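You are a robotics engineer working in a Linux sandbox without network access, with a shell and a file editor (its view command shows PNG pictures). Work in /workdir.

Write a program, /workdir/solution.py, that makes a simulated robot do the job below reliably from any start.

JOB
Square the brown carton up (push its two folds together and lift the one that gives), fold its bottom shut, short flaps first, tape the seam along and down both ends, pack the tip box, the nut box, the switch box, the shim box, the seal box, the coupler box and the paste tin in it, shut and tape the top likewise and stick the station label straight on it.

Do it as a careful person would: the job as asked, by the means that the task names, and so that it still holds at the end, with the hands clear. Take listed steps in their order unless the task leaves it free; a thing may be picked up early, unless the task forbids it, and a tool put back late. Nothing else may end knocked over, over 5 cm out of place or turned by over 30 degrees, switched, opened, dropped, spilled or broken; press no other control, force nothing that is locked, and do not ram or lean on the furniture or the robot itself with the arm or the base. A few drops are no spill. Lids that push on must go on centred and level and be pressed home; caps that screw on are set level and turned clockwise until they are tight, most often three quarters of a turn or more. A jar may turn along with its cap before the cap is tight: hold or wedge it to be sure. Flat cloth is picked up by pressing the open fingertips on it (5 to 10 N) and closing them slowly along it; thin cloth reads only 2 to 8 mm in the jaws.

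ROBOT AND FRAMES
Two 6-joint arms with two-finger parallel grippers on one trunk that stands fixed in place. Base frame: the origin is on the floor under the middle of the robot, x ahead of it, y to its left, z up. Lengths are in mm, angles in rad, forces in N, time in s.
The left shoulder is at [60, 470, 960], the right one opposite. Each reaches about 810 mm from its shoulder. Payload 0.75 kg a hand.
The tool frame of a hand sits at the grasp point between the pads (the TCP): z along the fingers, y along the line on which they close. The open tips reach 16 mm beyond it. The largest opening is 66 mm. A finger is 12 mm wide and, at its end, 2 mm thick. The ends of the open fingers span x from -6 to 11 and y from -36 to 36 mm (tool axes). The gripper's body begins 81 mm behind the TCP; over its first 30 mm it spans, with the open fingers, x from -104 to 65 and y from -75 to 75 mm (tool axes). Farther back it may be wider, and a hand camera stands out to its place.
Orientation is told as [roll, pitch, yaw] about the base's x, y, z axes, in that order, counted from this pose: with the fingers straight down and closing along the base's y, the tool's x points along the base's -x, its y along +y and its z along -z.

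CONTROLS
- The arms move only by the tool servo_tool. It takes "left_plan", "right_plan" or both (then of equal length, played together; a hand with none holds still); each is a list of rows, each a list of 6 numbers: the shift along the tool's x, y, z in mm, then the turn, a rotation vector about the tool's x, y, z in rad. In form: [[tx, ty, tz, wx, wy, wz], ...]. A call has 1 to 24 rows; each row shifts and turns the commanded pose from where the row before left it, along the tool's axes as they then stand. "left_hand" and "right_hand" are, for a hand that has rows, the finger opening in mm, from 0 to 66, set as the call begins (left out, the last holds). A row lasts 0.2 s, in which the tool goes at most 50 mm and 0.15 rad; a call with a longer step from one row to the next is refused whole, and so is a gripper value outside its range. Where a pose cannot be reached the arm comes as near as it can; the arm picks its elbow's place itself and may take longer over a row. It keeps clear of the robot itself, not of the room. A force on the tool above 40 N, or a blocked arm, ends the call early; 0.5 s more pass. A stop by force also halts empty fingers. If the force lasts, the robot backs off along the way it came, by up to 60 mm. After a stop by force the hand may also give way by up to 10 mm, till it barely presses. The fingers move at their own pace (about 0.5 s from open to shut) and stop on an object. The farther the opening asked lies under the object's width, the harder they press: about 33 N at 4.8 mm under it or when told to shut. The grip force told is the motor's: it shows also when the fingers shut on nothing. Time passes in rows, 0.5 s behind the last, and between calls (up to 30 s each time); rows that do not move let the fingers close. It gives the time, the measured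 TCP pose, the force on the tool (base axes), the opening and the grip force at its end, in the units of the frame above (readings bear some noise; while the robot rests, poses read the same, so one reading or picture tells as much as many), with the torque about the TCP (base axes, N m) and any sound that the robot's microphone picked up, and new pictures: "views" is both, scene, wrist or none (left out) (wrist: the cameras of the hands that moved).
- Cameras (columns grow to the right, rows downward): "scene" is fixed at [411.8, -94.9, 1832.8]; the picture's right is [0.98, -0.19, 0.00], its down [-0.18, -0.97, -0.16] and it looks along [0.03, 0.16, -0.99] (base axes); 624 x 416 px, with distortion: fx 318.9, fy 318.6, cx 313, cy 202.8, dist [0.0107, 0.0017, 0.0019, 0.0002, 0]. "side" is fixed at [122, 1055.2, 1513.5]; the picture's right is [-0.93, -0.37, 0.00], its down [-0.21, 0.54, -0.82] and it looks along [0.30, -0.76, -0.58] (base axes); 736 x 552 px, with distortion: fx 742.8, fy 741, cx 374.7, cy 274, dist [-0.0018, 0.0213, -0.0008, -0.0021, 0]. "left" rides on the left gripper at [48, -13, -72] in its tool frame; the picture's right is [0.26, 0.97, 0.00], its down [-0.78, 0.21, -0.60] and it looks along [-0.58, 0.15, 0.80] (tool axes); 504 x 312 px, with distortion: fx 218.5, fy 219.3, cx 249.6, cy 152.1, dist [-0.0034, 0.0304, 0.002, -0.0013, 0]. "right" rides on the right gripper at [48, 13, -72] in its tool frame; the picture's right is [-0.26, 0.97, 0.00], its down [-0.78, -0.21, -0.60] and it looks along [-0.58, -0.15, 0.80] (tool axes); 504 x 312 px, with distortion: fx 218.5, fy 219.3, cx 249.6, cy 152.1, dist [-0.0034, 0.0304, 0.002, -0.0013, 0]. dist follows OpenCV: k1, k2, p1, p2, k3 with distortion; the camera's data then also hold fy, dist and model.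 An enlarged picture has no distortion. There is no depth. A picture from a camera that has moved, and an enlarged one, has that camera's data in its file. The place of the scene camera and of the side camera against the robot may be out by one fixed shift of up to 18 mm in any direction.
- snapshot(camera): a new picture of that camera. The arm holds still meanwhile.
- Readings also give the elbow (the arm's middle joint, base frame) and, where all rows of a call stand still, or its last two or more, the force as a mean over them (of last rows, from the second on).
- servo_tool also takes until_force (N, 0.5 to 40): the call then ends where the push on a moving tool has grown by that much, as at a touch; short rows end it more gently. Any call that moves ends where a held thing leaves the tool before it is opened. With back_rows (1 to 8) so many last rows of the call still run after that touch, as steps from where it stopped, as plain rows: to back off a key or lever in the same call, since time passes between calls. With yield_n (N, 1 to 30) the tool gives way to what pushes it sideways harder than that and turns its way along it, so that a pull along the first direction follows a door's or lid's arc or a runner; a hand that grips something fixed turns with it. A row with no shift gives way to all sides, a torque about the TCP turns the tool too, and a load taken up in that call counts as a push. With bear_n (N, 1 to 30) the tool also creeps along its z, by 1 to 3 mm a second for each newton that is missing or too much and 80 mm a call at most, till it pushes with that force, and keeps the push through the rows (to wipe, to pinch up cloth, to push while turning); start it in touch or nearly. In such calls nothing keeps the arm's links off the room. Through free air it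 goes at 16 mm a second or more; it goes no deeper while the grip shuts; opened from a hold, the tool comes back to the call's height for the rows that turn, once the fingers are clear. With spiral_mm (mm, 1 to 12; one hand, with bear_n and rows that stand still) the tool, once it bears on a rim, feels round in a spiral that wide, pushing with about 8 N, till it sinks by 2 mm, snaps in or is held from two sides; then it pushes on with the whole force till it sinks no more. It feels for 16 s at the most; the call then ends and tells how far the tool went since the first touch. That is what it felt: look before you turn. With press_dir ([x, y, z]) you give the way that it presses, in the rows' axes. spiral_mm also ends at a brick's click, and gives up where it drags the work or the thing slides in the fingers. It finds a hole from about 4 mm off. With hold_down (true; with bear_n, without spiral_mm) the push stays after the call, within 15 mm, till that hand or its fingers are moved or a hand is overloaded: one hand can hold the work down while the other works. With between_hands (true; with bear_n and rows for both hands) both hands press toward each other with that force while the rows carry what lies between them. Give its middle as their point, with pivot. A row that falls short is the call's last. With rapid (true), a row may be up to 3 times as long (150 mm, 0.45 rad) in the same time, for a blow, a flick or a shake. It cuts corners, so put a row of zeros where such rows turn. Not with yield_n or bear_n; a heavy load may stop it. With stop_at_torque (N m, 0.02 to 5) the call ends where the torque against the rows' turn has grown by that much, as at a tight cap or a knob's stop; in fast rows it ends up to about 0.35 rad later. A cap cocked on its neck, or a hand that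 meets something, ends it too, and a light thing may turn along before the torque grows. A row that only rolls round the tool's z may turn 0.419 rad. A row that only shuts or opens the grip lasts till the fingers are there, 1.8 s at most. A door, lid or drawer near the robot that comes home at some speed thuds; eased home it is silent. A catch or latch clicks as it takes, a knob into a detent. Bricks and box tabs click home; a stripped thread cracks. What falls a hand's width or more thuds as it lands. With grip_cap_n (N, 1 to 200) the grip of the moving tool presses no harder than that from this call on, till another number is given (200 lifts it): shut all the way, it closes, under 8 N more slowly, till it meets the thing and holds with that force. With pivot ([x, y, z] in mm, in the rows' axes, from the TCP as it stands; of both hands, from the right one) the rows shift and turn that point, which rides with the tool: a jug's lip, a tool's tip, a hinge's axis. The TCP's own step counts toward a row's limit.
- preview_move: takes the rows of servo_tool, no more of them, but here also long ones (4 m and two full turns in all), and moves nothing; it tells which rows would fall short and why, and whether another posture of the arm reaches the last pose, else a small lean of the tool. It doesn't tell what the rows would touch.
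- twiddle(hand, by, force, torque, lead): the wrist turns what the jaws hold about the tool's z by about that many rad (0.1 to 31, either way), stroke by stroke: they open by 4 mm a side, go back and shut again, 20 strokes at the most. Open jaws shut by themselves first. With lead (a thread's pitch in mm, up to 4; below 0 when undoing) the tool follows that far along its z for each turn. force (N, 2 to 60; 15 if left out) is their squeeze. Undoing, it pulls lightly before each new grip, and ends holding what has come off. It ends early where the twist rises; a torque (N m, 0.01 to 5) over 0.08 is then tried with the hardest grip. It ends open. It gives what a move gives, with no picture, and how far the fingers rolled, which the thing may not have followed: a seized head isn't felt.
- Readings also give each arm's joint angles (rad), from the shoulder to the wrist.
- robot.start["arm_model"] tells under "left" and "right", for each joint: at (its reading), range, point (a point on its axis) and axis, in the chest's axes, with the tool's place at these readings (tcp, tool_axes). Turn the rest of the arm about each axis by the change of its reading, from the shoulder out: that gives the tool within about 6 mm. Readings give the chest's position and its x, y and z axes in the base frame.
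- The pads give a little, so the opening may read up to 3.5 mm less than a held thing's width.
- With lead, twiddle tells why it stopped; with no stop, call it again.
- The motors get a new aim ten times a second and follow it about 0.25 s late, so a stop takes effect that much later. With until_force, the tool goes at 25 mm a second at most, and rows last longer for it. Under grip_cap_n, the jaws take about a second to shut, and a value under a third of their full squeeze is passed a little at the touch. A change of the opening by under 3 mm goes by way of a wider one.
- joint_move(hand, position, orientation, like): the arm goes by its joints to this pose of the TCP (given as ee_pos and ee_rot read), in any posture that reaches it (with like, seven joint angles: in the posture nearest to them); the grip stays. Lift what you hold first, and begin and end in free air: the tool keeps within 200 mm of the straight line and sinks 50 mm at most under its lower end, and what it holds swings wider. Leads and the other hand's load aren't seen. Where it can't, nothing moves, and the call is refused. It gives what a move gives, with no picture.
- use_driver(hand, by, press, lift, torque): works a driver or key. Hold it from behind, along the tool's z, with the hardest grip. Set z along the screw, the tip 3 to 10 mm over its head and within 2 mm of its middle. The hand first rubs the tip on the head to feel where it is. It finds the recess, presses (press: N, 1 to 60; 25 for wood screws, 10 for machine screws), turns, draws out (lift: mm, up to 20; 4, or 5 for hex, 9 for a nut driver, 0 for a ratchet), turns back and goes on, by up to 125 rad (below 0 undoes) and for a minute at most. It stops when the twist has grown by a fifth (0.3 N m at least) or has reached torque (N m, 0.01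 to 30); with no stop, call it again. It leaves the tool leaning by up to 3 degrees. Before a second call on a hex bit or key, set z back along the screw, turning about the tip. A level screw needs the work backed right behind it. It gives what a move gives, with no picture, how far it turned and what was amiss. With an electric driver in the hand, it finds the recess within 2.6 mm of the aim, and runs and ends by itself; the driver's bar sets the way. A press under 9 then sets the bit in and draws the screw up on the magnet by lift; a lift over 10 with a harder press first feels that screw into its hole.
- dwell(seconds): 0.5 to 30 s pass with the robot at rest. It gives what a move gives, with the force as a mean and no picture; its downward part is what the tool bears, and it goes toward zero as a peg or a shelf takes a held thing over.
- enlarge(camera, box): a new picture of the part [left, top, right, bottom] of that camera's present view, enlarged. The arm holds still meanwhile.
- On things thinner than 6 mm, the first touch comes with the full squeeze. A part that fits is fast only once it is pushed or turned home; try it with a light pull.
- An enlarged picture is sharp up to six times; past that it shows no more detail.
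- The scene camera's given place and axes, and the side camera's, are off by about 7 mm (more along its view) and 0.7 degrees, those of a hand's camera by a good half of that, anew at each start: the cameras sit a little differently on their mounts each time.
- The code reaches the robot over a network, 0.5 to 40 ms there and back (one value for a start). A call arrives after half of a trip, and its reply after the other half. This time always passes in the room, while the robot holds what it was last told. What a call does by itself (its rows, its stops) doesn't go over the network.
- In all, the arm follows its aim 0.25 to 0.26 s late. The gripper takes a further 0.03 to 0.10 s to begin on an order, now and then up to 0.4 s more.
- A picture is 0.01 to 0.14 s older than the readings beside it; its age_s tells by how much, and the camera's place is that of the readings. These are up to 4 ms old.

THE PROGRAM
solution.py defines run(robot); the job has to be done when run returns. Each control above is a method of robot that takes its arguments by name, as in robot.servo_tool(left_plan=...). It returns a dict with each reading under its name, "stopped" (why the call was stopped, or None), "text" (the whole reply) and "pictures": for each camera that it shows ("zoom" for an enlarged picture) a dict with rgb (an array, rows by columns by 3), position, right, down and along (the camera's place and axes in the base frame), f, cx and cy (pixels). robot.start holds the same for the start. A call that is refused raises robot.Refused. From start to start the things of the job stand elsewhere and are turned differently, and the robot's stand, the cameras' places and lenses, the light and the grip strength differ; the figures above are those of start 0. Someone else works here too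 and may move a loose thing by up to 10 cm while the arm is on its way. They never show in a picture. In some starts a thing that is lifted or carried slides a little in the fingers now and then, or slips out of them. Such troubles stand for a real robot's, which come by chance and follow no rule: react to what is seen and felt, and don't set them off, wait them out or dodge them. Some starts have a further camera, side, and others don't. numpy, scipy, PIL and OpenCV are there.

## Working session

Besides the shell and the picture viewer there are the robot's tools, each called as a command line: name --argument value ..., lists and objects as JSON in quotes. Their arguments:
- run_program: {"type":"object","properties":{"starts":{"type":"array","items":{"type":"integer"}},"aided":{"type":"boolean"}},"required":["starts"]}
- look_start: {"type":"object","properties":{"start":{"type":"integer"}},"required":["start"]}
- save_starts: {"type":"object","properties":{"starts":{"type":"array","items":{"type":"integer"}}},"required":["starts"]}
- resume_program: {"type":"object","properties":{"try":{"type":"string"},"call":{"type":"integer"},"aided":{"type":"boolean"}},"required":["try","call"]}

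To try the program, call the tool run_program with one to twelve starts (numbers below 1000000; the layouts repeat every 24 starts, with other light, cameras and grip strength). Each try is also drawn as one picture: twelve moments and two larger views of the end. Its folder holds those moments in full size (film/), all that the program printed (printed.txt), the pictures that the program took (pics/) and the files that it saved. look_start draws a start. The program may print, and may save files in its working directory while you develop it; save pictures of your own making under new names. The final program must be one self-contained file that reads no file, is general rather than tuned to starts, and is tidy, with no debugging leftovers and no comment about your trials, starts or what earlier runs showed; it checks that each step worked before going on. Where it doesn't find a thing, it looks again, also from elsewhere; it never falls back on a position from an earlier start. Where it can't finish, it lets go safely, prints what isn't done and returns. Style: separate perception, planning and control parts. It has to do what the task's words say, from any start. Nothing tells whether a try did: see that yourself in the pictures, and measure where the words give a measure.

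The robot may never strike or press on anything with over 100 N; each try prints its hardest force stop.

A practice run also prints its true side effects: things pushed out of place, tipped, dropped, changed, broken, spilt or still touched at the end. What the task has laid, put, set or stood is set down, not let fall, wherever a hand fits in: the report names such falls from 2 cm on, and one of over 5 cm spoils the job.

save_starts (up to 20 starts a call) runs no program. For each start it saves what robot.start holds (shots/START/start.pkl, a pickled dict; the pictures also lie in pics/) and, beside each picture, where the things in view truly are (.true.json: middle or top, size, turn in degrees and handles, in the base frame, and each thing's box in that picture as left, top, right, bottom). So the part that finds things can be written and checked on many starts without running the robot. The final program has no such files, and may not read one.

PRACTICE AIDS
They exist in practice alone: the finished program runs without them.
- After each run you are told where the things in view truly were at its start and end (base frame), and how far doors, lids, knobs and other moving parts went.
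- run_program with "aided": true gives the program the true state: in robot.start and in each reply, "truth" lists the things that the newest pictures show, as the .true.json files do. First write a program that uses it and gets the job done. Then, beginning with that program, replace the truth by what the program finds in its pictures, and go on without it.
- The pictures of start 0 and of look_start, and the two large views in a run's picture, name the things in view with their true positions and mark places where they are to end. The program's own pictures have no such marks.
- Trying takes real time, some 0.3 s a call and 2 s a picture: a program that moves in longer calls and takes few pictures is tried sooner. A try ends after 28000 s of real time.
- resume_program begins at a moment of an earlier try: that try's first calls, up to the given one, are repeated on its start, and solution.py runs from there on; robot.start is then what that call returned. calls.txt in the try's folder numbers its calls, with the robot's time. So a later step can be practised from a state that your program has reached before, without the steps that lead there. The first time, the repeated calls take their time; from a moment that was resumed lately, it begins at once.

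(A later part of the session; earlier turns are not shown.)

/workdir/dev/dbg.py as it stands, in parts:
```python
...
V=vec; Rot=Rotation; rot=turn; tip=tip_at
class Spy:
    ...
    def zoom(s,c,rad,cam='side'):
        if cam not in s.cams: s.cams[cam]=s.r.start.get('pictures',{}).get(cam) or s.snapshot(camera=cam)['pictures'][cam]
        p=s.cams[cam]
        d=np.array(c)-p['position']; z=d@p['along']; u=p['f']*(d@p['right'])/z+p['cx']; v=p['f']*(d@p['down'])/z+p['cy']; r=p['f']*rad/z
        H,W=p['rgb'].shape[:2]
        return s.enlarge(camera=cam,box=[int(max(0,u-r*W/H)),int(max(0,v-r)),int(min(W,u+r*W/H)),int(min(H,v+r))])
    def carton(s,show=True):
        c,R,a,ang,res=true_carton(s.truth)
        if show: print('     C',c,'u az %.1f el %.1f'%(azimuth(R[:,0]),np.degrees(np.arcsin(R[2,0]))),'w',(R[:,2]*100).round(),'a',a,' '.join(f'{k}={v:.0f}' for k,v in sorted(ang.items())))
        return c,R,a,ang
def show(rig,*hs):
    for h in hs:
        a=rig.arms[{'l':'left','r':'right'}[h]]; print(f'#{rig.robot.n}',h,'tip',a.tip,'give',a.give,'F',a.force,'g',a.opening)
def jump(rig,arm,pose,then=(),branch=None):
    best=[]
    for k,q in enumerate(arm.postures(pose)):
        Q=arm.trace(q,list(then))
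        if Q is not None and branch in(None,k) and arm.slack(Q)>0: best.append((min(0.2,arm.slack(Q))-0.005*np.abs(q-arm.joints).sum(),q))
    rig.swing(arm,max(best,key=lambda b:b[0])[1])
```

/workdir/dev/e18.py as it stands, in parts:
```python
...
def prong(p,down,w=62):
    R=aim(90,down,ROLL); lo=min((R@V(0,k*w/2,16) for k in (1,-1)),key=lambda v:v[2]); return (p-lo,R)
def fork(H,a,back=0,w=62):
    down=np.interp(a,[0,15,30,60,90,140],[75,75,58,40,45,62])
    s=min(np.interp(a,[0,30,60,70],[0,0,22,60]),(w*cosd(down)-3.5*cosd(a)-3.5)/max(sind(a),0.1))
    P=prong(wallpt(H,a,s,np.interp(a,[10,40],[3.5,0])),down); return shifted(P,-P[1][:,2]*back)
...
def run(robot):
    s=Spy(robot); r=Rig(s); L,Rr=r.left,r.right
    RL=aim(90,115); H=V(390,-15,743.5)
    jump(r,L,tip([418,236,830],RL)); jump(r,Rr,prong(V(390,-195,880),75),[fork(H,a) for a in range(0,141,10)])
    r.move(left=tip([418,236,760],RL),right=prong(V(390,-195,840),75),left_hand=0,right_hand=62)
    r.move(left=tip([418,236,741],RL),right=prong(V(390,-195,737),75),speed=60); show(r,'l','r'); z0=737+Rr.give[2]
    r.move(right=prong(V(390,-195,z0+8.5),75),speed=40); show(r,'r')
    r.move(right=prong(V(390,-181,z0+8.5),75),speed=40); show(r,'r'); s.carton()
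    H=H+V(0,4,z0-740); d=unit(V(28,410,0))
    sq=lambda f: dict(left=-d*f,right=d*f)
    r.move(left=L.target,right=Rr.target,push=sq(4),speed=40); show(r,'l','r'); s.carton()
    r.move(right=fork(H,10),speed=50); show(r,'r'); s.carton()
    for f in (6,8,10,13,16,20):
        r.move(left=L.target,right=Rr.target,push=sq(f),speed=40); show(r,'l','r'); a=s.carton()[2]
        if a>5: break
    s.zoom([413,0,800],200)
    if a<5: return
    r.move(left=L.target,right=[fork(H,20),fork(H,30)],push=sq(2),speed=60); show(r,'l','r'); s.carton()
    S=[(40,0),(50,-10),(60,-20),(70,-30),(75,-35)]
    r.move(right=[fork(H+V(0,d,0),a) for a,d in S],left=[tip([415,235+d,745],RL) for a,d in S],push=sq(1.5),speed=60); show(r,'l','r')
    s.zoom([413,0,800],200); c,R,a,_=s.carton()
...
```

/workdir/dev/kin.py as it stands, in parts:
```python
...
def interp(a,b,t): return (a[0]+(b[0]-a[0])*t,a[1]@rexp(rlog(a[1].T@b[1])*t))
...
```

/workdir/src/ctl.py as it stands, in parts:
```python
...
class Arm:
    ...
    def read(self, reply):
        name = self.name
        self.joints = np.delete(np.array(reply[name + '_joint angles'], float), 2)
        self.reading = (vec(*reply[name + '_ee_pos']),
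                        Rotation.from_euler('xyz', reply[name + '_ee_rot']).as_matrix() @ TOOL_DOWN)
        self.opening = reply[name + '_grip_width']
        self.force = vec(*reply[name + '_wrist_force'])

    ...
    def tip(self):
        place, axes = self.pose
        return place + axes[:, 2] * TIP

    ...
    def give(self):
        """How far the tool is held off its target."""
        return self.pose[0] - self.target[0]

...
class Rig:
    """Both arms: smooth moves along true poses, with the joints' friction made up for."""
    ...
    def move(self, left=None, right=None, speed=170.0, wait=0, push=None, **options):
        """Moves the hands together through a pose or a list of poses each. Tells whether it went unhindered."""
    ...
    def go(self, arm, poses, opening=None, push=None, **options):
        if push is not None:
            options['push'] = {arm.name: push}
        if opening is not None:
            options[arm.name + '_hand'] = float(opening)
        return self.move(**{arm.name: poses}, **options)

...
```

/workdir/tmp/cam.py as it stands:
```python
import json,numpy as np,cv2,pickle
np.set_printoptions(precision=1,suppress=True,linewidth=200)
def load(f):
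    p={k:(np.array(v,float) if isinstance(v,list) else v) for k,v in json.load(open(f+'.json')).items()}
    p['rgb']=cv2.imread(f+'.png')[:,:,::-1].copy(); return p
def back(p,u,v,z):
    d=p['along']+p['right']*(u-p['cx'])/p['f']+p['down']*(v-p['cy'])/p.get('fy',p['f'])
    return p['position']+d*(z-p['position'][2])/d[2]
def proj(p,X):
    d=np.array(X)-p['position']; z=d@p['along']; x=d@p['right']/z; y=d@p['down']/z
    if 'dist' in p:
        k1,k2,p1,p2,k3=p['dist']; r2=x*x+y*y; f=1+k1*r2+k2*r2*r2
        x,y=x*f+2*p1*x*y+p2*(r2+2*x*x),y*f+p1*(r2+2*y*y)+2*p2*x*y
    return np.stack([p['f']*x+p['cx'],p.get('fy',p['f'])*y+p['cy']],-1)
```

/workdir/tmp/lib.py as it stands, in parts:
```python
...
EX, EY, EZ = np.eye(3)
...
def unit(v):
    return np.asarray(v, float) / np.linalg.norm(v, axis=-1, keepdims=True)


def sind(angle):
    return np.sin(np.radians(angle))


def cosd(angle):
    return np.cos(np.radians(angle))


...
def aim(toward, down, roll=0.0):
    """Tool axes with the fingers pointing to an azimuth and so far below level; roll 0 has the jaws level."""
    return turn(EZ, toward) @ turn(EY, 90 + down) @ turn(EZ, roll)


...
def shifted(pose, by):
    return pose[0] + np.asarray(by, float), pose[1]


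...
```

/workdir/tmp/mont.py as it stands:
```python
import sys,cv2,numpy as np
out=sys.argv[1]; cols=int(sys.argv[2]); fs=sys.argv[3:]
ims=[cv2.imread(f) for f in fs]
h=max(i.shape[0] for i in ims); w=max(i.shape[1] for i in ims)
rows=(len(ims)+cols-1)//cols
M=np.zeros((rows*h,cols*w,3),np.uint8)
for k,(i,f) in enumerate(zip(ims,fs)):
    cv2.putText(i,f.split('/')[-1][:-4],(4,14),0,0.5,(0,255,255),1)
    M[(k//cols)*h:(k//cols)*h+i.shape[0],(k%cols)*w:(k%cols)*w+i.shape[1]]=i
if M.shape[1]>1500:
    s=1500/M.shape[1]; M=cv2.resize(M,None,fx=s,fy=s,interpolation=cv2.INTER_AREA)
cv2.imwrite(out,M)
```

View /workdir/tmp/a.png

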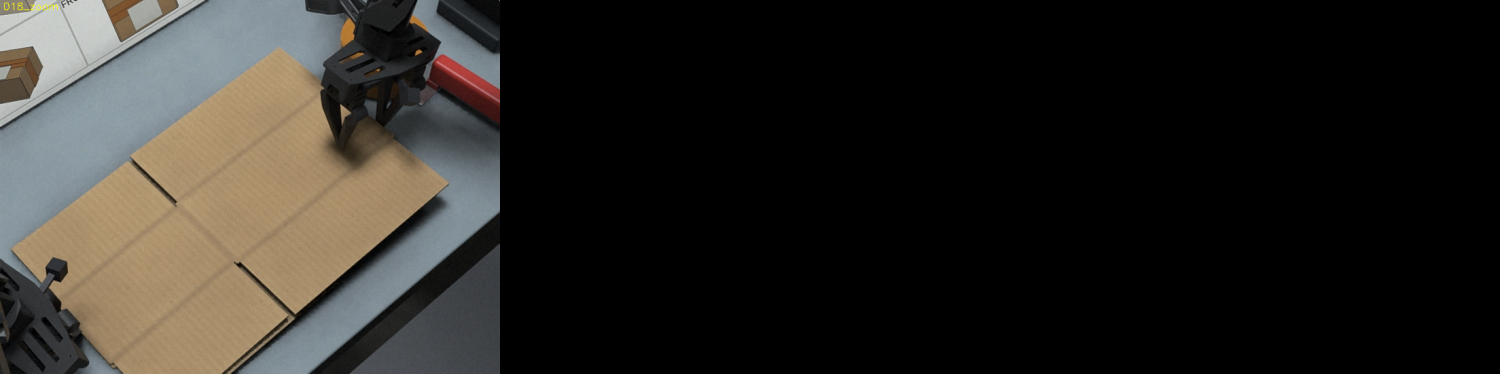

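```bash
cd /workdir; cat tmp/cal.py; python3 tmp/mont.py tmp/a.png 2 runs/022_start13/pics/007_zoom.png runs/022_start13/pics/008_zoom.png
```

```text
exec(open('dev/kin.py').read()); exec(open('tmp/cam.py').read()); exec(open('dev/truth.py').read())
import glob,sys
from scipy.ndimage import map_coordinates
np.set_printoptions(precision=2)
def panels(c,R,a,ang={}):
    out=[]
    for n,(m,d,o) in wall_frames(a).items():
        long=n in('front','back'); L=120 if long else 85; H=50.5 if long else 47
        out.append((m+o*1.75,np.column_stack([d,o,EZ]),V(L,1.75,H)))
        for sg,k in((1,'t'),(-1,'b')):
            f=ang.get(n[0]+k,0); e=EZ*sg*cosd(f)-o*sind(f)
            out.append((m+o*1.75+EZ*sg*H+43*e,np.column_stack([d,np.cross(d,e),e]),V(L-3,1.75,43)))
    return np.array([c+R@p[0] for p in out]),np.array([R@p[1] for p in out]),np.array([p[2] for p in out])
def hits(B,o,D):
    C,A,H=B; oo=np.einsum('mi,mij->mj',o-C,A); dd=np.einsum('ni,mij->nmj',D,A)
    t1=(-H-oo)/dd; t2=(H-oo)/dd
    return (np.minimum(t1,t2).max(2)<np.maximum(t1,t2).min(2)).any(1)
def silhouette(B,p,gap=8):
    X=[];T=[]
    for c,A,H in zip(*B):
        for k in(0,2):
            t=np.arange(-H[k]+4,H[k]-3,gap)
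            for s1 in(-1,1):
                for s2 in(-1,1):
                    X.append(c+np.outer(t,A[:,k])+s1*H[1]*A[:,1]+s2*H[2-k]*A[:,2-k]); T.append(np.tile(A[:,k],(len(t),1)))
    X=np.vstack(X);T=np.vstack(T); D=X-p['position']
    N=np.cross(D,T); N/=np.linalg.norm(N,axis=1)[:,None]
    a=hits(B,p['position'],D+N*0.2); b=hits(B,p['position'],D-N*0.2)
    k=(a!=b)&(D@p['along']>0.5*np.linalg.norm(D,axis=1)); N[a]*=-1
    return X[k],N[k]
def edges(p,X,N,reach):
    u=proj(p,X); n=proj(p,X+N)-u; t=proj(p,X+np.cross(N,X-p['position'])/300)-u
    m=np.c_[t[:,1],-t[:,0]]; m*=np.sign((m*n).sum(1))[:,None]; n=m/np.linalg.norm(m,axis=1)[:,None]
    s=np.arange(-reach-4,reach+4.1,0.5); P=u[:,None]+n[:,None]*s[None,:,None]
    I=np.stack([map_coordinates(p['rgb'][...,c].astype(float),[P[...,1],P[...,0]],order=1,cval=np.nan) for c in range(3)],-1)
    b=(I[...,0]-I[...,2])/(I.sum(-1)+30); g=b[:,6:-10]-b[:,10:-6]
    ok=(b[:,:-16]>0.1)&(b[:,16:]<0.06)&(I.mean(-1)[:,16:]>60)
    g=np.nan_to_num(g)*ok; k=g.argmax(1); good=g.max(1)>0.06
    w=np.clip(g-0.5*g.max(1)[:,None],0,None)*(np.abs(np.arange(g.shape[1])-k[:,None])<5)
    d=(w*s[8:-8]).sum(1)/(w.sum(1)+1e-9)
    return X[good],(u+n*d[:,None])[good],n[good]
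def grav(h,q):
    p,R,E,W=fk(h,q,True); ms=[((SH[h]+E)/2,0.8,1),((E+W)/2,0.75,2),(W+R@V(-15,0,70),0.8,5)]
    s=SG[h]; A=rexp(EZ*s*q[0]); f=unit(W-E); B=A@rexp(EY*(q[1]+q[2]))@rexp(EZ*s*q[3])
    ax=[(EZ*s,SH[h]),(A@EY,SH[h]),(A@EY,E),(f*s,W),(B@EY,W),(R[:,2]*s,W)]
    return V(*[sum(np.cross(c-o,-EZ*9.81*m)@a/1000 for c,m,k in ms if k>=j) for j,(a,o) in enumerate(ax)])
if __name__=='__main__':
  run=sys.argv[1]; L=pickle.load(open(run+'/log.pkl','rb'))
  T={t['name']:t for e in L for t in e.get('truth',[])}
  c,R,a,ang,res=true_carton(list(T.values())); B=panels(c,R,a); print(c,res)
  for h in SH:
    V_=[]
    for f in sorted(glob.glob(f'{run}/pics/*_{h}.png')):
        p=load(f[:-4]); e=min((e for e in L if 't' in e),key=lambda e:np.linalg.norm(e[h+'_ee_pos']+rpy2R(e[h+'_ee_rot'])@V(48,13*SG[h],-72)-p['position']))
        P=(np.array(e[h+'_ee_pos']),rpy2R(e[h+'_ee_rot'])); q=np.delete(e[h+'_joint angles'],2)
        V_.append((p,P,q,grav(h,q)))
    def hand(v,x):
        p,P,q,g=v; a=fk(h,q); b=fk(h,q+np.radians(x[6:12]+x[12:18]*g+x[18:24]*np.tanh(g/0.03)))
        return P[0]+b[0]-a[0]+x[24:27]*5,b[1]@a[1].T@P[1]
    def cam(v,x):
        p,P,q,g=v; hp,hR=hand(v,x); M=hR@rexp(np.radians(x[3:6]))@P[1].T
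        return {**p,'position':hp+hR@(P[1].T@(p['position']-P[0])+x[:3]*3),**{k:M@p[k] for k in('right','down','along')}}
    x=np.zeros(27)
    for name,free,reaches in(('joint',list(range(12)),(30,15,8,4)),('mount',list(range(6)),(0,)),('joint',list(range(12)),(0,)),('j+base',list(range(12))+[24,25,26],(0,)),('flex',list(range(18)),(0,4)),('all',list(range(27)),(0,4))):
        for reach in reaches:
            if reach: E=[edges(cam(v,x),*silhouette(B,cam(v,x)),reach) for v in V_]
            def full(y): z=np.zeros(27); z[free]=y; return z
            def res(y): return np.concatenate([((proj(cam(v,full(y)),e[0])-e[1])*e[2]).sum(1) for v,e in zip(V_,E)]+[y*0.3])
            s=least_squares(res,x[free],loss='cauchy' if reach else 'soft_l1',f_scale=max(0.7,reach/6)); x=full(s.x)
        print(h,name,'n',len(s.fun),'med %.2f p90 %.2f'%(np.median(np.abs(s.fun)),np.percentile(np.abs(s.fun),90)),'mount',x[:3]*3,x[3:6],'q',x[6:12],*(['flex',x[12:18],'play',x[18:24],'base',x[24:]*5] if len(free)>12 else []))
    d=np.array([np.r_[hand(v,x)[0]-v[1][0],np.degrees(rlog(v[1][1].T@hand(v,x)[1]))] for v in V_]); print('  hand err mean',d.mean(0),'sd',d.std(0))
```

View /workdir/tmp/a.png

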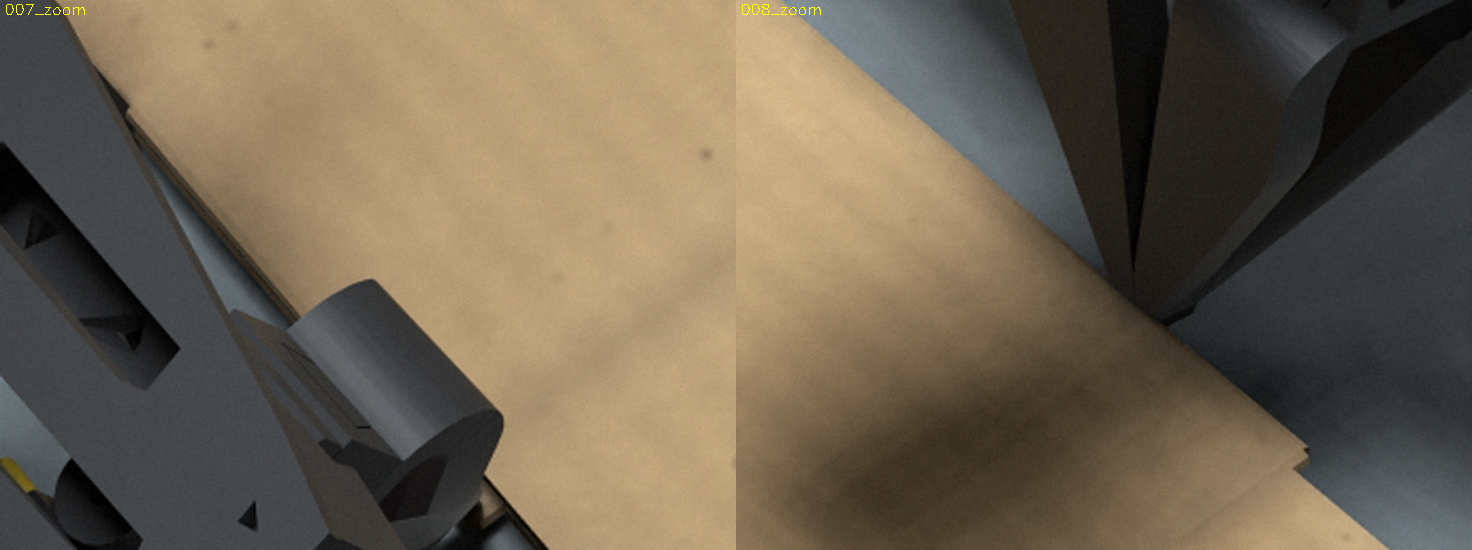

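```bash
cd /workdir; python3 - <<'EOF'
s=open('dev/e18.py').read()
s=s.replace("418,236,","418,239,")
s=s.replace("""    r.move(right=prong(V(390,-195,z0+8.5),75),speed=40); show(r,'r')
""","""    r.move(right=prong(V(390,-195,z0+8.5),75),speed=40); show(r,'r'); z0-=Rr.give[2]
    r.move(right=prong(V(390,-193,z0+8.5),75),speed=40); show(r,'r')
""")
s=s.replace("H=H+V(0,4,z0-740)","H=H+V(0,5,0)")
open('dev/e18.py','w').write(s)
EOF
./mx e18.py
```

```text
(no output)
```

run_program --starts '[13]' --aided true

```text
start 13: the program crashed; ended at 17 s after 14 calls; force stops 0; side effects: spares is still touched; spares back is still touched; spares left is still touched; picture: runs/027_start13/film.png
truly, at the start (base frame, mm): brown carton middle [413.0, 105.0, 742.0], turned -90.0 degrees; tip box middle [298.0, 305.0, 756.0], turned -87.0 degrees; brown carton inside top [368.0, 105.0, 828.0], turned -90.0 degrees; nut box middle [298.0, 410.0, 758.0], turned -94.0 degrees; switch box middle [378.0, 305.0, 754.0], turned -92.0 degrees; shim box middle [378.0, 410.0, 751.0], turned -85.0 degrees; seal box middle [458.0, 305.0, 755.0], turned -88.0 degrees; coupler box middle [458.0, 410.0, 755.0], turned -93.0 degrees; paste tin middle [538.0, 330.0, 757.0], turned -90.0 degrees; station label middle [403.0, -445.0, 815.0], turned -90.0 degrees; brown carton back bottom flap middle [319.0, -65.0, 752.0], turned to 0.0 degrees (shut 90.0, open 0.0); brown carton front bottom flap middle [319.0, 105.0, 742.0], turned to 0.0 degrees (shut 90.0, open 0.0); brown carton left bottom flap middle [323.0, 140.0, 749.0], turned to 0.0 degrees (shut 90.0, open 0.0); brown carton back wall middle [413.0, -65.0, 752.0], turned to 178.0 degrees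 (shut 90.0, open 0.0); brown carton left wall middle [413.0, 140.0, 749.0], turned to 2.0 degrees (shut 90.0, open 0.0); brown carton back top flap middle [507.0, -65.0, 752.0], turned to 0.0 degrees (shut 90.0, open 0.0)
truly, at the end (base frame, mm): brown carton middle [420.0, 108.0, 743.0], turned -91.0 degrees; tip box middle [298.0, 305.0, 756.0], turned -87.0 degrees; brown carton inside top [376.0, 109.0, 830.0], turned -91.0 degrees; nut box middle [298.0, 410.0, 758.0], turned -94.0 degrees; switch box middle [378.0, 305.0, 754.0], turned -92.0 degrees; shim box middle [378.0, 410.0, 751.0], turned -85.0 degrees; seal box middle [458.0, 305.0, 755.0], turned -88.0 degrees; coupler box middle [458.0, 410.0, 755.0], turned -93.0 degrees; paste tin middle [538.0, 330.0, 757.0], turned -90.0 degrees; station label middle [403.0, -445.0, 815.0], turned -90.0 degrees; brown carton right bottom flap middle [326.0, -94.0, 757.0], turned to -0.0 degrees (shut 90.0, open 0.0); brown carton left wall middle [421.0, 144.0, 760.0], turned to 8.6 degrees (shut 90.0, open 0.0); brown carton back wall middle [417.0, -60.0, 773.0], turned to 171.4 degrees (shut 90.0, open 0.0); brown carton back bottom flap middle [323.0, -58.0, 773.0], turned to 0.0 degrees (shut 90.0, open 0.0); brown carton left bottom flap middle [331.0, 146.0, 760.0], turned to 0.0 degrees (shut 90.0, open 0.0); brown carton left top flap middle [511.0, 142.0, 759.0], turned to 0.0 degrees (shut 90.0, open 0.0)
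truly, parts that move: brown carton back bottom flap turns from 90 (shut) to 0 (open) degrees: 0 at the start, 0 to 0 on the way, 0 at the end; brown carton front bottom flap turns from 90 (shut) to 0 (open) degrees: 0 at the start, 0 to 0 on the way, 0 at the end; brown carton left bottom flap turns from 90 (shut) to 0 (open) degrees: 0 at the start, 0 to 0 on the way, 0 at the end; brown carton back wall turns from 90 (shut) to 0 (open) degrees: 178 at the start, 171.4 to 178 on the way, 171.4 at the end; brown carton left wall turns from 90 (shut) to 0 (open) degrees: 2 at the start, 2 to 8.6 on the way, 8.6 at the end; brown carton back top flap turns from 90 (shut) to 0 (open) degrees: 0 at the start, 0 to 0 on the way, 0 at the end; brown carton left top flap turns from 90 (shut) to 0 (open) degrees: 0 at the start, 0 to 0 on the way, 0 at the end; brown carton front top flap turns from 90 (shut) to 0 (open) degrees: 0 at the start, 0 to 0 on the way, 0 at the end
=0
#9 r tip [ 390.8 -148.9  779.1] give [ 0.8 -1.3 -2. ] F [-0.6 -5.  -6.5] g 62.9
     C [418.5  23.2 757.6] u az 88.7 el -2.8 w [100.  -2.  -1.] a 2.0 bb=0 lb=0 lt=0
#10 l tip [419.6 237.2 742.1] give [ 1.6 -1.7  1.1] F [-4.1  7.   6.6] g 0.0
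#10 r tip [ 391.6 -148.6  779.5] give [ 1.6 -1.  -1.5] F [ 0.1 -6.  -5.8] g 62.9
     C [418.5  23.2 757.5] u az 88.7 el -2.7 w [100.  -2.  -1.] a 2.0 bb=0 lb=0 lt=0
#11 l tip [420.4 237.1 742.5] give [ 2.3 -1.8  1.4] F [0.1 7.1 6.9] g 0.0
#11 r tip [ 392.  -148.6  780.4] give [ 1.9 -1.1 -0.7] F [-1.5 -8.2 -3.4] g 63.1
     C [418.6  23.2 757.9] u az 88.7 el -2.8 w [100.  -2.  -1.] a 2.0 bb=0 lb=0 lt=0
#12 l tip [420.3 237.2 742.4] give [ 2.3 -1.7  1.4] F [1.9 8.7 6.6] g 0.0
#12 r tip [ 392.1 -147.6  780.7] give [ 2.  -0.1 -0.4] F [-0.9 -9.4 -3.7] g 63.5
     C [418.9  23.3 758. ] u az 88.8 el -2.8 w [100.  -2.   0.] a 2.1 bb=0 lb=0 lt=0
#13 l tip [420.3 237.2 742.4] give [ 2.3 -1.7  1.4] F [-2.8 12.6  9.2] g 0.0
#13 r tip [ 391.1 -147.1  780.6] give [ 1.   0.4 -0.4] F [-0.7 -9.5 -4.7] g 63.5
     C [418.5  23.8 758.1] u az 88.7 el -0.2 w [100.  -2.  -1.] a 8.2 bb=0 lb=0 lt=0
Traceback (most recent call last):
  File "solution.py", line 397, in run
    r.move(left=L.target,right=[fork(H,20),fork(H,30)],push=sq(2),speed=60); show(r,'l','r'); s.carton()
    ~~~~~~^^^^^^^^^^^^^^^^^^^^^^^^^^^^^^^^^^^^^^^^^^^^^^^^^^^^^^^^^^^^^^^^^
  File "solution.py", line 263, in move
    legs = np.max([[max(d, a * 280, 1e-3) for d, a in map(gap, path, path[1:])] for path in paths.values()], 0)
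ValueError: setting an array element with a sequence. The requested array has an inhomogeneous shape after 1 dimensions. The detected shape was (2,) + inhomogeneous part.
```

```bash
cd /workdir; ./sh; head -22 $(ls -dt runs/* | head -1)/printed.txt
```

```text
23:27
runs/027_start13
#4 l tip [418.  237.2 742.3] give [ 0.  -1.7  1.2] F [-7.5  3.6  8.4] g 0.0
#4 r tip [ 390.9 -166.5  748.9] give [ 1.  -1.5  3.9] F [-6.4 -6.8 17.4] g 62.5
#5 r tip [ 390.1 -166.1  755.2] give [ 0.2 -1.1 -2.2] F [ 3.8  3.5 -6.6] g 61.9
#6 r tip [ 389.8 -162.1  758.6] give [-0.2  1.  -1. ] F [-1.1 -0.3 -6.8] g 61.9
#7 r tip [ 390.1 -152.2  758.3] give [ 0.1 -1.1 -1.3] F [-6.4 -5.1  2.2] g 62.1
     C [413.4  22.3 746.6] u az 89.7 el 0.3 w [100.  -1.  -0.] a 2.0 bb=0 lb=0 lt=0
#8 l tip [420.2 236.9 742.3] give [ 2.1 -2.   1.3] F [-4.8  5.5  5.7] g 0.0
#8 r tip [ 389.3 -150.2  758.7] give [-0.7  0.9 -0.8] F [-4.  -5.8  2.2] g 62.5
     C [416.7  22.5 747.2] u az 88.5 el 0.1 w [100.  -3.  -0.] a 2.0 bb=0 lb=0 lt=0
#9 r tip [ 390.8 -148.9  779.1] give [ 0.8 -1.3 -2. ] F [-0.6 -5.  -6.5] g 62.9
     C [418.5  23.2 757.6] u az 88.7 el -2.8 w [100.  -2.  -1.] a 2.0 bb=0 lb=0 lt=0
#10 l tip [419.6 237.2 742.1] give [ 1.6 -1.7  1.1] F [-4.1  7.   6.6] g 0.0
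#10 r tip [ 391.6 -148.6  779.5] give [ 1.6 -1.  -1.5] F [ 0.1 -6.  -5.8] g 62.9
     C [418.5  23.2 757.5] u az 88.7 el -2.7 w [100.  -2.  -1.] a 2.0 bb=0 lb=0 lt=0
#11 l tip [420.4 237.1 742.5] give [ 2.3 -1.8  1.4] F [0.1 7.1 6.9] g 0.0
#11 r tip [ 392.  -148.6  780.4] give [ 1.9 -1.1 -0.7] F [-1.5 -8.2 -3.4] g 63.1
     C [418.6  23.2 757.9] u az 88.7 el -2.8 w [100.  -2.  -1.] a 2.0 bb=0 lb=0 lt=0
#12 l tip [420.3 237.2 742.4] give [ 2.3 -1.7  1.4] F [1.9 8.7 6.6] g 0.0
#12 r tip [ 392.1 -147.6  780.7] give [ 2.  -0.1 -0.4] F [-0.9 -9.4 -3.7] g 63.5
     C [418.9  23.3 758. ] u az 88.8 el -2.8 w [100.  -2.   0.] a 2.1 bb=0 lb=0 lt=0
#13 l tip [420.3 237.2 742.4] give [ 2.3 -1.7  1.4] F [-2.8 12.6  9.2] g 0.0
#13 r tip [ 391.1 -147.1  780.6] give [ 1.   0.4 -0.4] F [-0.7 -9.5 -4.7] g 63.5
```

View /workdir/tmp/a.png

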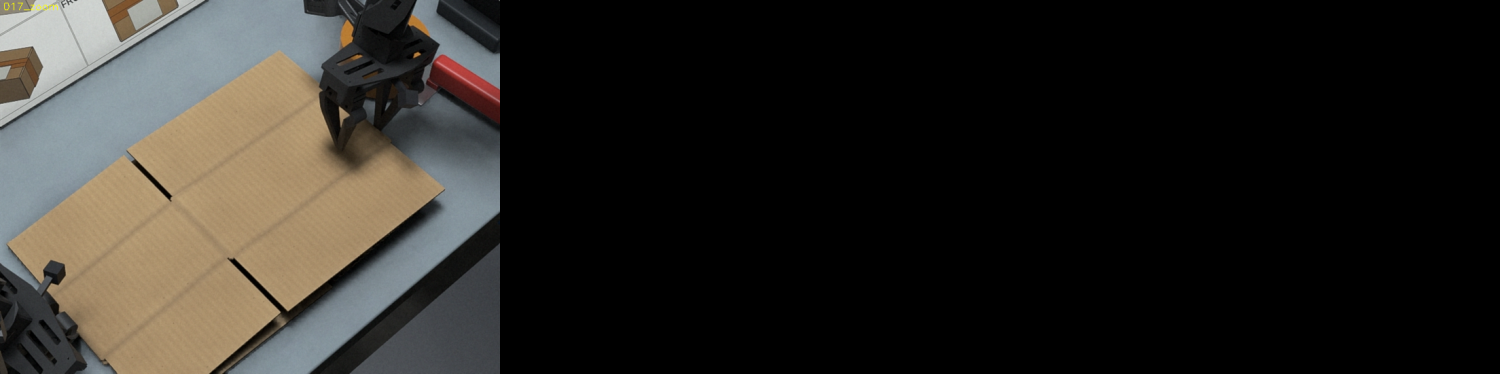

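```bash
cd /workdir; python3 - <<'EOF'
s=open('dev/e18.py').read()
s=s.replace("r.move(left=L.target,right=[fork(H,20)","r.move(left=[L.target]*2,right=[fork(H,20)")
s=s.replace("(6,8,10,13,16,20)","(18,25)")
s=s.replace("; show(r,'l','r'); z0","; z0").replace("; show(r,'r'); z0","; z0")
open('dev/e18.py','w').write(s)
EOF
./mx e18.py
```

```text
(no output)
```

run_program --starts '[13]' --aided true

```text
start 13: the program ran to its end; ended at 24 s after 16 calls; force stops 0; side effects: none; picture: runs/028_start13/film.png
truly, at the start (base frame, mm): brown carton middle [413.0, 105.0, 742.0], turned -90.0 degrees; tip box middle [298.0, 305.0, 756.0], turned -87.0 degrees; brown carton inside top [368.0, 105.0, 828.0], turned -90.0 degrees; nut box middle [298.0, 410.0, 758.0], turned -94.0 degrees; switch box middle [378.0, 305.0, 754.0], turned -92.0 degrees; shim box middle [378.0, 410.0, 751.0], turned -85.0 degrees; seal box middle [458.0, 305.0, 755.0], turned -88.0 degrees; coupler box middle [458.0, 410.0, 755.0], turned -93.0 degrees; paste tin middle [538.0, 330.0, 757.0], turned -90.0 degrees; station label middle [403.0, -445.0, 815.0], turned -90.0 degrees; brown carton back bottom flap middle [319.0, -65.0, 752.0], turned to 0.0 degrees (shut 90.0, open 0.0); brown carton front bottom flap middle [319.0, 105.0, 742.0], turned to 0.0 degrees (shut 90.0, open 0.0); brown carton left bottom flap middle [323.0, 140.0, 749.0], turned to 0.0 degrees (shut 90.0, open 0.0); brown carton back wall middle [413.0, -65.0, 752.0], turned to 178.0 degrees (shut 90.0, open 0.0); brown carton left wall middle [413.0, 140.0, 749.0], turned to 2.0 degrees (shut 90.0, open 0.0); brown carton back top flap middle [507.0, -65.0, 752.0], turned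 to 0.0 degrees (shut 90.0, open 0.0)
truly, at the end (base frame, mm): brown carton middle [406.0, 199.0, 761.0], turned -92.0 degrees; tip box middle [298.0, 305.0, 756.0], turned -87.0 degrees; brown carton inside top [361.0, 186.0, 847.0], turned -92.0 degrees; nut box middle [298.0, 410.0, 758.0], turned -94.0 degrees; switch box middle [378.0, 305.0, 754.0], turned -92.0 degrees; shim box middle [378.0, 410.0, 751.0], turned -85.0 degrees; seal box middle [458.0, 305.0, 755.0], turned -88.0 degrees; coupler box middle [458.0, 410.0, 755.0], turned -93.0 degrees; paste tin middle [538.0, 330.0, 757.0], turned -89.0 degrees; station label middle [403.0, -445.0, 815.0], turned -90.0 degrees; brown carton back wall middle [401.0, 30.0, 783.0], turned to 164.6 degrees (shut 90.0, open 0.0); brown carton left wall middle [407.0, 233.0, 794.0], turned to 15.4 degrees (shut 90.0, open 0.0); brown carton back bottom flap middle [307.0, 32.0, 783.0], turned to 0.1 degrees (shut 90.0, open 0.0); brown carton back top flap middle [495.0, 27.0, 783.0], turned to 0.1 degrees (shut 90.0, open 0.0); brown carton right bottom flap middle [310.0, -2.0, 751.0], turned to 0.4 degrees (shut 90.0, open 0.0); brown carton left top flap middle [497.0, 230.0, 793.0], turned to 0.1 degrees (shut 90.0, open 0.0)
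truly, parts that move: brown carton back bottom flap turns from 90 (shut) to 0 (open) degrees: 0 at the start, 0 to 0.1 on the way, 0.1 at the end; brown carton front bottom flap turns from 90 (shut) to 0 (open) degrees: 0 at the start, 0 to 0 on the way, 0 at the end; brown carton left bottom flap turns from 90 (shut) to 0 (open) degrees: 0 at the start, 0 to 0 on the way, 0 at the end; brown carton back wall turns from 90 (shut) to 0 (open) degrees: 178 at the start, 111.7 to 178 on the way, 164.6 at the end; brown carton left wall turns from 90 (shut) to 0 (open) degrees: 2 at the start, 2 to 68.3 on the way, 15.4 at the end; brown carton back top flap turns from 90 (shut) to 0 (open) degrees: 0 at the start, 0 to 0.1 on the way, 0.1 at the end; brown carton left top flap turns from 90 (shut) to 0 (open) degrees: 0 at the start, 0 to 0.1 on the way, 0.1 at the end; brown carton front top flap turns from 90 (shut) to 0 (open) degrees: 0 at the start, 0 to 0 on the way, 0 at the end
#6 r tip [ 390.  -163.3  757.7] give [-0.  -0.1 -1. ] F [ 0.4 -0.8 -5.1] g 61.9
#7 r tip [ 389.4 -151.7  758.6] give [-0.6 -0.6 -0.2] F [-6.2 -4.5  3.4] g 62.1
     C [413.2  21.9 747.1] u az 89.9 el -0.0 w [100.  -0.  -0.] a 2.0 bb=0 lb=0 lt=0
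#8 l tip [419.6 237.2 742.1] give [ 1.6 -1.7  1.1] F [-0.7  4.7  7.9] g 0.0
#8 r tip [ 389.2 -151.   757. ] give [-0.8  0.1 -1.7] F [-6.8 -8.4  1.5] g 62.3
     C [416.3  22.7 746.6] u az 89.0 el 0.3 w [100.  -2.  -0.] a 2.0 bb=0 lb=0 lt=0
#9 r tip [ 390.8 -149.9  778.1] give [ 0.9 -2.3 -2.9] F [-0.6 -5.  -6.5] g 62.9
     C [418.4  22.8 757.2] u az 88.8 el -2.6 w [100.  -2.  -1.] a 2.0 bb=0 lb=0 lt=0
#10 l tip [420.5 237.  742.4] give [ 2.5 -2.   1.4] F [ 2.  16.   8.2] g 0.0
#10 r tip [ 390.6 -146.4  779.5] give [ 0.5  1.1 -1.5] F [  4.  -11.4  -4.8] g 64.0
     C [418.5  23.7 757.7] u az 88.8 el 0.2 w [100.  -2.  -0.] a 9.300000000000011 bb=0 lb=0 lt=0
#12 l tip [422.1 240.1 742.6] give [4.  1.1 1.6] F [0.8 4.9 7.9] g 0.0
#12 r tip [ 397.4 -143.1  839.3] give [  7.2 -10.7  -3.5] F [ 6.4 -3.3 -2.3] g 63.1
     C [422.8  30.3 784.1] u az 89.5 el -6.0 w [100.  -1.  -1.] a 12.3 bb=0 lb=0 lt=0 rb=-0
#13 l tip [432.2 239.2 741.7] give [16.8 38.8 -3.1] F [-10.2  24.7  10.7] g 0.0
#13 r tip [414.  -71.2 916.3] give [ 23.1 -11.2  27.5] F [ -5.8 -16.4  21.2] g 60.6
     C [436.   69.7 821.1] u az 90.3 el 0.5 w [100.   1.   0.] a 64.0 bb=0 lb=0 lt=0 rb=-0
#15 r tip [414. -60. 921.] give [ 23.1 -11.   28.6] F [ -7.6 -17.2  25.3] g 60.2
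     C [436.5  75.1 823.6] u az 90.2 el 0.7 w [100.   0.   0.] a 68.3 bb=0 lb=0 lt=0 rb=-0
     C [403.4 114.3 772.3] u az 88.4 el 9.4 w [100.  -3.  -0.] a 15.400000000000006 bb=0 bt=0 lt=0 rb=0
```

```bash
cd /workdir; ./sh; sed -n '9,26p' $(ls -dt runs/* | head -1)/printed.txt
```

```text
23:29
runs/028_start13
#10 l tip [420.5 237.  742.4] give [ 2.5 -2.   1.4] F [ 2.  16.   8.2] g 0.0
#10 r tip [ 390.6 -146.4  779.5] give [ 0.5  1.1 -1.5] F [  4.  -11.4  -4.8] g 64.0
     C [418.5  23.7 757.7] u az 88.8 el 0.2 w [100.  -2.  -0.] a 9.300000000000011 bb=0 lb=0 lt=0
#12 l tip [422.1 240.1 742.6] give [4.  1.1 1.6] F [0.8 4.9 7.9] g 0.0
#12 r tip [ 397.4 -143.1  839.3] give [  7.2 -10.7  -3.5] F [ 6.4 -3.3 -2.3] g 63.1
     C [422.8  30.3 784.1] u az 89.5 el -6.0 w [100.  -1.  -1.] a 12.3 bb=0 lb=0 lt=0 rb=-0
#13 l tip [432.2 239.2 741.7] give [16.8 38.8 -3.1] F [-10.2  24.7  10.7] g 0.0
#13 r tip [414.  -71.2 916.3] give [ 23.1 -11.2  27.5] F [ -5.8 -16.4  21.2] g 60.6
     C [436.   69.7 821.1] u az 90.3 el 0.5 w [100.   1.   0.] a 64.0 bb=0 lb=0 lt=0 rb=-0
#15 r tip [414. -60. 921.] give [ 23.1 -11.   28.6] F [ -7.6 -17.2  25.3] g 60.2
     C [436.5  75.1 823.6] u az 90.2 el 0.7 w [100.   0.   0.] a 68.3 bb=0 lb=0 lt=0 rb=-0
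     C [403.4 114.3 772.3] u az 88.4 el 9.4 w [100.  -3.  -0.] a 15.400000000000006 bb=0 bt=0 lt=0 rb=0
```

View /workdir/tmp/a.png

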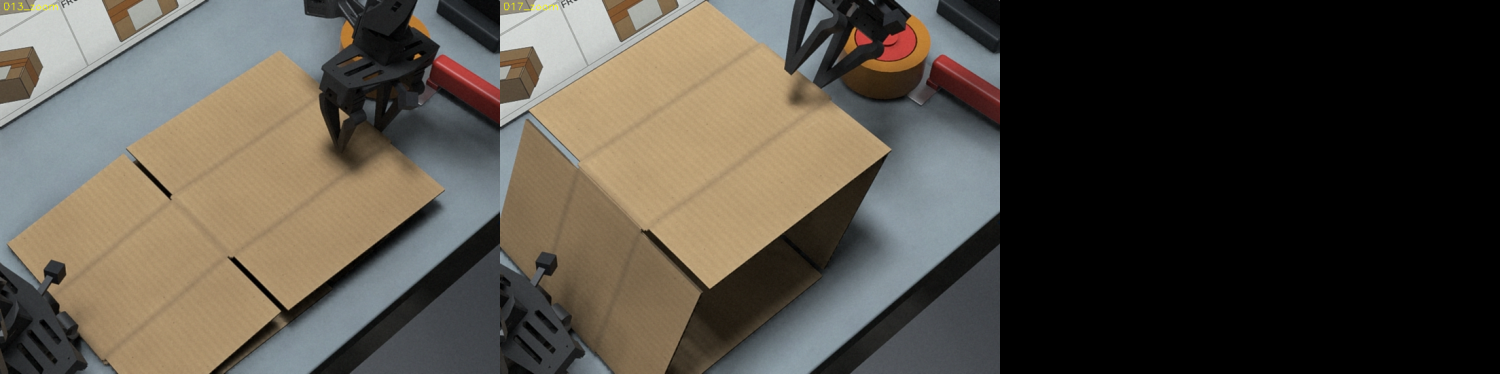

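```bash
cd /workdir; cat > dev/e19.py <<'EOF'
def prong(p,down,w=62):
    R=aim(90,down,90); lo=min((R@V(0,k*w/2,16) for k in (1,-1)),key=lambda v:v[2]); return (p-lo,R)
def fork(H,a,back=0):
    P=prong(H+170*V(0,-cosd(a),sind(a)),np.interp(a,[0,15,45,90,140],[75,72,55,50,62])); return shifted(P,-P[1][:,2]*back)
def run(robot):
    s=Spy(robot); r=Rig(s); L,Rr=r.left,r.right
    RL=aim(90,115); H=V(395,-15,743.5)
    jump(r,L,tip([415,239,830],RL)); jump(r,Rr,prong(V(395,-195,880),75),[fork(H,a) for a in range(0,141,10)])
    r.move(left=tip([415,239,760],RL),right=prong(V(395,-195,840),75),left_hand=0,right_hand=62)
    r.move(left=tip([415,239,741],RL),right=prong(V(395,-195,737),75),speed=60); z0=737+Rr.give[2]
    r.move(right=prong(V(395,-195,z0+8.5),75),speed=40); z0-=Rr.give[2]
    r.move(right=prong(V(395,-193,z0+8.5),75),speed=40)
    r.move(right=prong(V(395,-181,z0+8.5),75),speed=40)
    H=H+V(0,5,0); d=unit(V(20,410,0))
    sq=lambda f,z=0: dict(left=-d*f,right=d*f-EZ*z)
    r.move(left=L.target,right=Rr.target,push=sq(18),speed=40)
    r.move(right=fork(H,10),speed=50); s.carton()
    r.move(left=[L.target]*2,right=[fork(H,20),fork(H,30)],push=sq(9),speed=60); show(r,'l','r'); s.carton()
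    S=[(40,0,25),(50,-8,25),(60,-16,26),(70,-24,28),(82,-30,30)]
    r.move(right=[fork(H+V(0,d,0),a) for a,d,l in S],left=[tip([415,238+d,743],aim(90,90+l)) for a,d,l in S],push=sq(5,2),speed=60); show(r,'l','r'); s.carton()
    H=H+V(0,-30,0)
    r.move(right=fork(H,82),push=dict(right=V(0,3.5,-8))); show(r,'r'); s.carton()
    r.move(left=[shifted(L.target,V(0,15,15)),tip([413,350,900],RL)],push=dict(left=V(0,0,0))); s.zoom([413,0,800],200); s.carton()
    for amax in (120,135,145):
        a=s.carton(False)[2]
        if a<50 or a>100: return
        r.go(Rr,[fork(H,b) for b in np.linspace(100,amax,6)],push=V(0,1,-5),speed=70); show(r,'r'); s.zoom([413,0,800],200); s.carton()
        r.go(Rr,[fork(H,b) for b in np.linspace(amax,90,6)],push=V(0,0,-5),speed=70); show(r,'r'); s.carton()
    r.go(Rr,[fork(H,90),fork(H,90,back=80)],push=V(0,0,0),speed=50); s.carton()
    s.zoom([413,0,800],200)
EOF
./mx e19.py
```

```text
(no output)
```

run_program --starts '[13]' --aided true

```text
start 13: the program crashed; ended at 2 s after 1 calls; force stops 0; side effects: none; picture: runs/029_start13/film.png
truly, at the start (base frame, mm): brown carton middle [413.0, 105.0, 742.0], turned -90.0 degrees; tip box middle [298.0, 305.0, 756.0], turned -87.0 degrees; brown carton inside top [368.0, 105.0, 828.0], turned -90.0 degrees; nut box middle [298.0, 410.0, 758.0], turned -94.0 degrees; switch box middle [378.0, 305.0, 754.0], turned -92.0 degrees; shim box middle [378.0, 410.0, 751.0], turned -85.0 degrees; seal box middle [458.0, 305.0, 755.0], turned -88.0 degrees; coupler box middle [458.0, 410.0, 755.0], turned -93.0 degrees; paste tin middle [538.0, 330.0, 757.0], turned -90.0 degrees; station label middle [403.0, -445.0, 815.0], turned -90.0 degrees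; brown carton back bottom flap middle [319.0, -65.0, 752.0], turned to 0.0 degrees (shut 90.0, open 0.0); brown carton front bottom flap middle [319.0, 105.0, 742.0], turned to 0.0 degrees (shut 90.0, open 0.0); brown carton left bottom flap middle [323.0, 140.0, 749.0], turned to 0.0 degrees (shut 90.0, open 0.0); brown carton back wall middle [413.0, -65.0, 752.0], turned to 178.0 degrees (shut 90.0, open 0.0); brown carton left wall middle [413.0, 140.0, 749.0], turned to 2.0 degrees (shut 90.0, open 0.0); brown carton back top flap middle [507.0, -65.0, 752.0], turned to 0.0 degrees (shut 90.0, open 0.0)
truly, at the end (base frame, mm): brown carton middle [413.0, 105.0, 742.0], turned -90.0 degrees; tip box middle [298.0, 305.0, 756.0], turned -87.0 degrees; brown carton inside top [368.0, 105.0, 828.0], turned -90.0 degrees; nut box middle [298.0, 410.0, 758.0], turned -94.0 degrees; switch box middle [378.0, 305.0, 754.0], turned -92.0 degrees; shim box middle [378.0, 410.0, 751.0], turned -85.0 degrees; seal box middle [458.0, 305.0, 755.0], turned -88.0 degrees; coupler box middle [458.0, 410.0, 755.0], turned -93.0 degrees; paste tin middle [538.0, 330.0, 757.0], turned -90.0 degrees; station label middle [403.0, -445.0, 815.0], turned -90.0 degrees; brown carton left wall middle [413.0, 140.0, 749.0], turned to 2.0 degrees (shut 90.0, open 0.0); brown carton left bottom flap middle [323.0, 140.0, 749.0], turned to 0.0 degrees (shut 90.0, open 0.0); brown carton left top flap middle [503.0, 140.0, 749.0], turned to 0.0 degrees (shut 90.0, open 0.0); brown carton front bottom flap middle [319.0, 105.0, 742.0], turned to 0.0 degrees (shut 90.0, open 0.0); brown carton front top flap middle [507.0, 105.0, 742.0], turned to 0.0 degrees (shut 90.0, open 0.0); brown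 carton back bottom flap middle [319.0, -65.0, 752.0], turned to 0.0 degrees (shut 90.0, open 0.0)
truly, parts that move: brown carton back bottom flap turns from 90 (shut) to 0 (open) degrees: 0 at the start, 0 to 0 on the way, 0 at the end; brown carton front bottom flap turns from 90 (shut) to 0 (open) degrees: 0 at the start, 0 to 0 on the way, 0 at the end; brown carton left bottom flap turns from 90 (shut) to 0 (open) degrees: 0 at the start, 0 to 0 on the way, 0 at the end; brown carton back wall turns from 90 (shut) to 0 (open) degrees: 178 at the start, 178 to 178 on the way, 178 at the end; brown carton left wall turns from 90 (shut) to 0 (open) degrees: 2 at the start, 2 to 2 on the way, 2 at the end; brown carton back top flap turns from 90 (shut) to 0 (open) degrees: 0 at the start, 0 to 0 on the way, 0 at the end; brown carton left top flap turns from 90 (shut) to 0 (open) degrees: 0 at the start, 0 to 0 on the way, 0 at the end; brown carton front top flap turns from 90 (shut) to 0 (open) degrees: 0 at the start, 0 to 0 on the way, 0 at the end
Traceback (most recent call last):
  File "solution.py", line 377, in run
    jump(r,L,tip([415,239,830],RL)); jump(r,Rr,prong(V(395,-195,880),75),[fork(H,a) for a in range(0,141,10)])
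                                     ~~~~^^^^^^^^^^^^^^^^^^^^^^^^^^^^^^^^^^^^^^^^^^^^^^^^^^^^^^^^^^^^^^^^^^^^^
  File "solution.py", line 339, in jump
    rig.swing(arm,max(best,key=lambda b:b[0])[1])
                  ~~~^^^^^^^^^^^^^^^^^^^^^^^^
ValueError: max() iterable argument is empty
```

```bash
cd /workdir; ./sh
```

```text
23:30
runs/029_start13Traceback (most recent call last):
  File "/workdir/tmp/mont.py", line 4, in <module>
    h=max(i.shape[0] for i in ims); w=max(i.shape[1] for i in ims)
ValueError: max() iterable argument is empty
```

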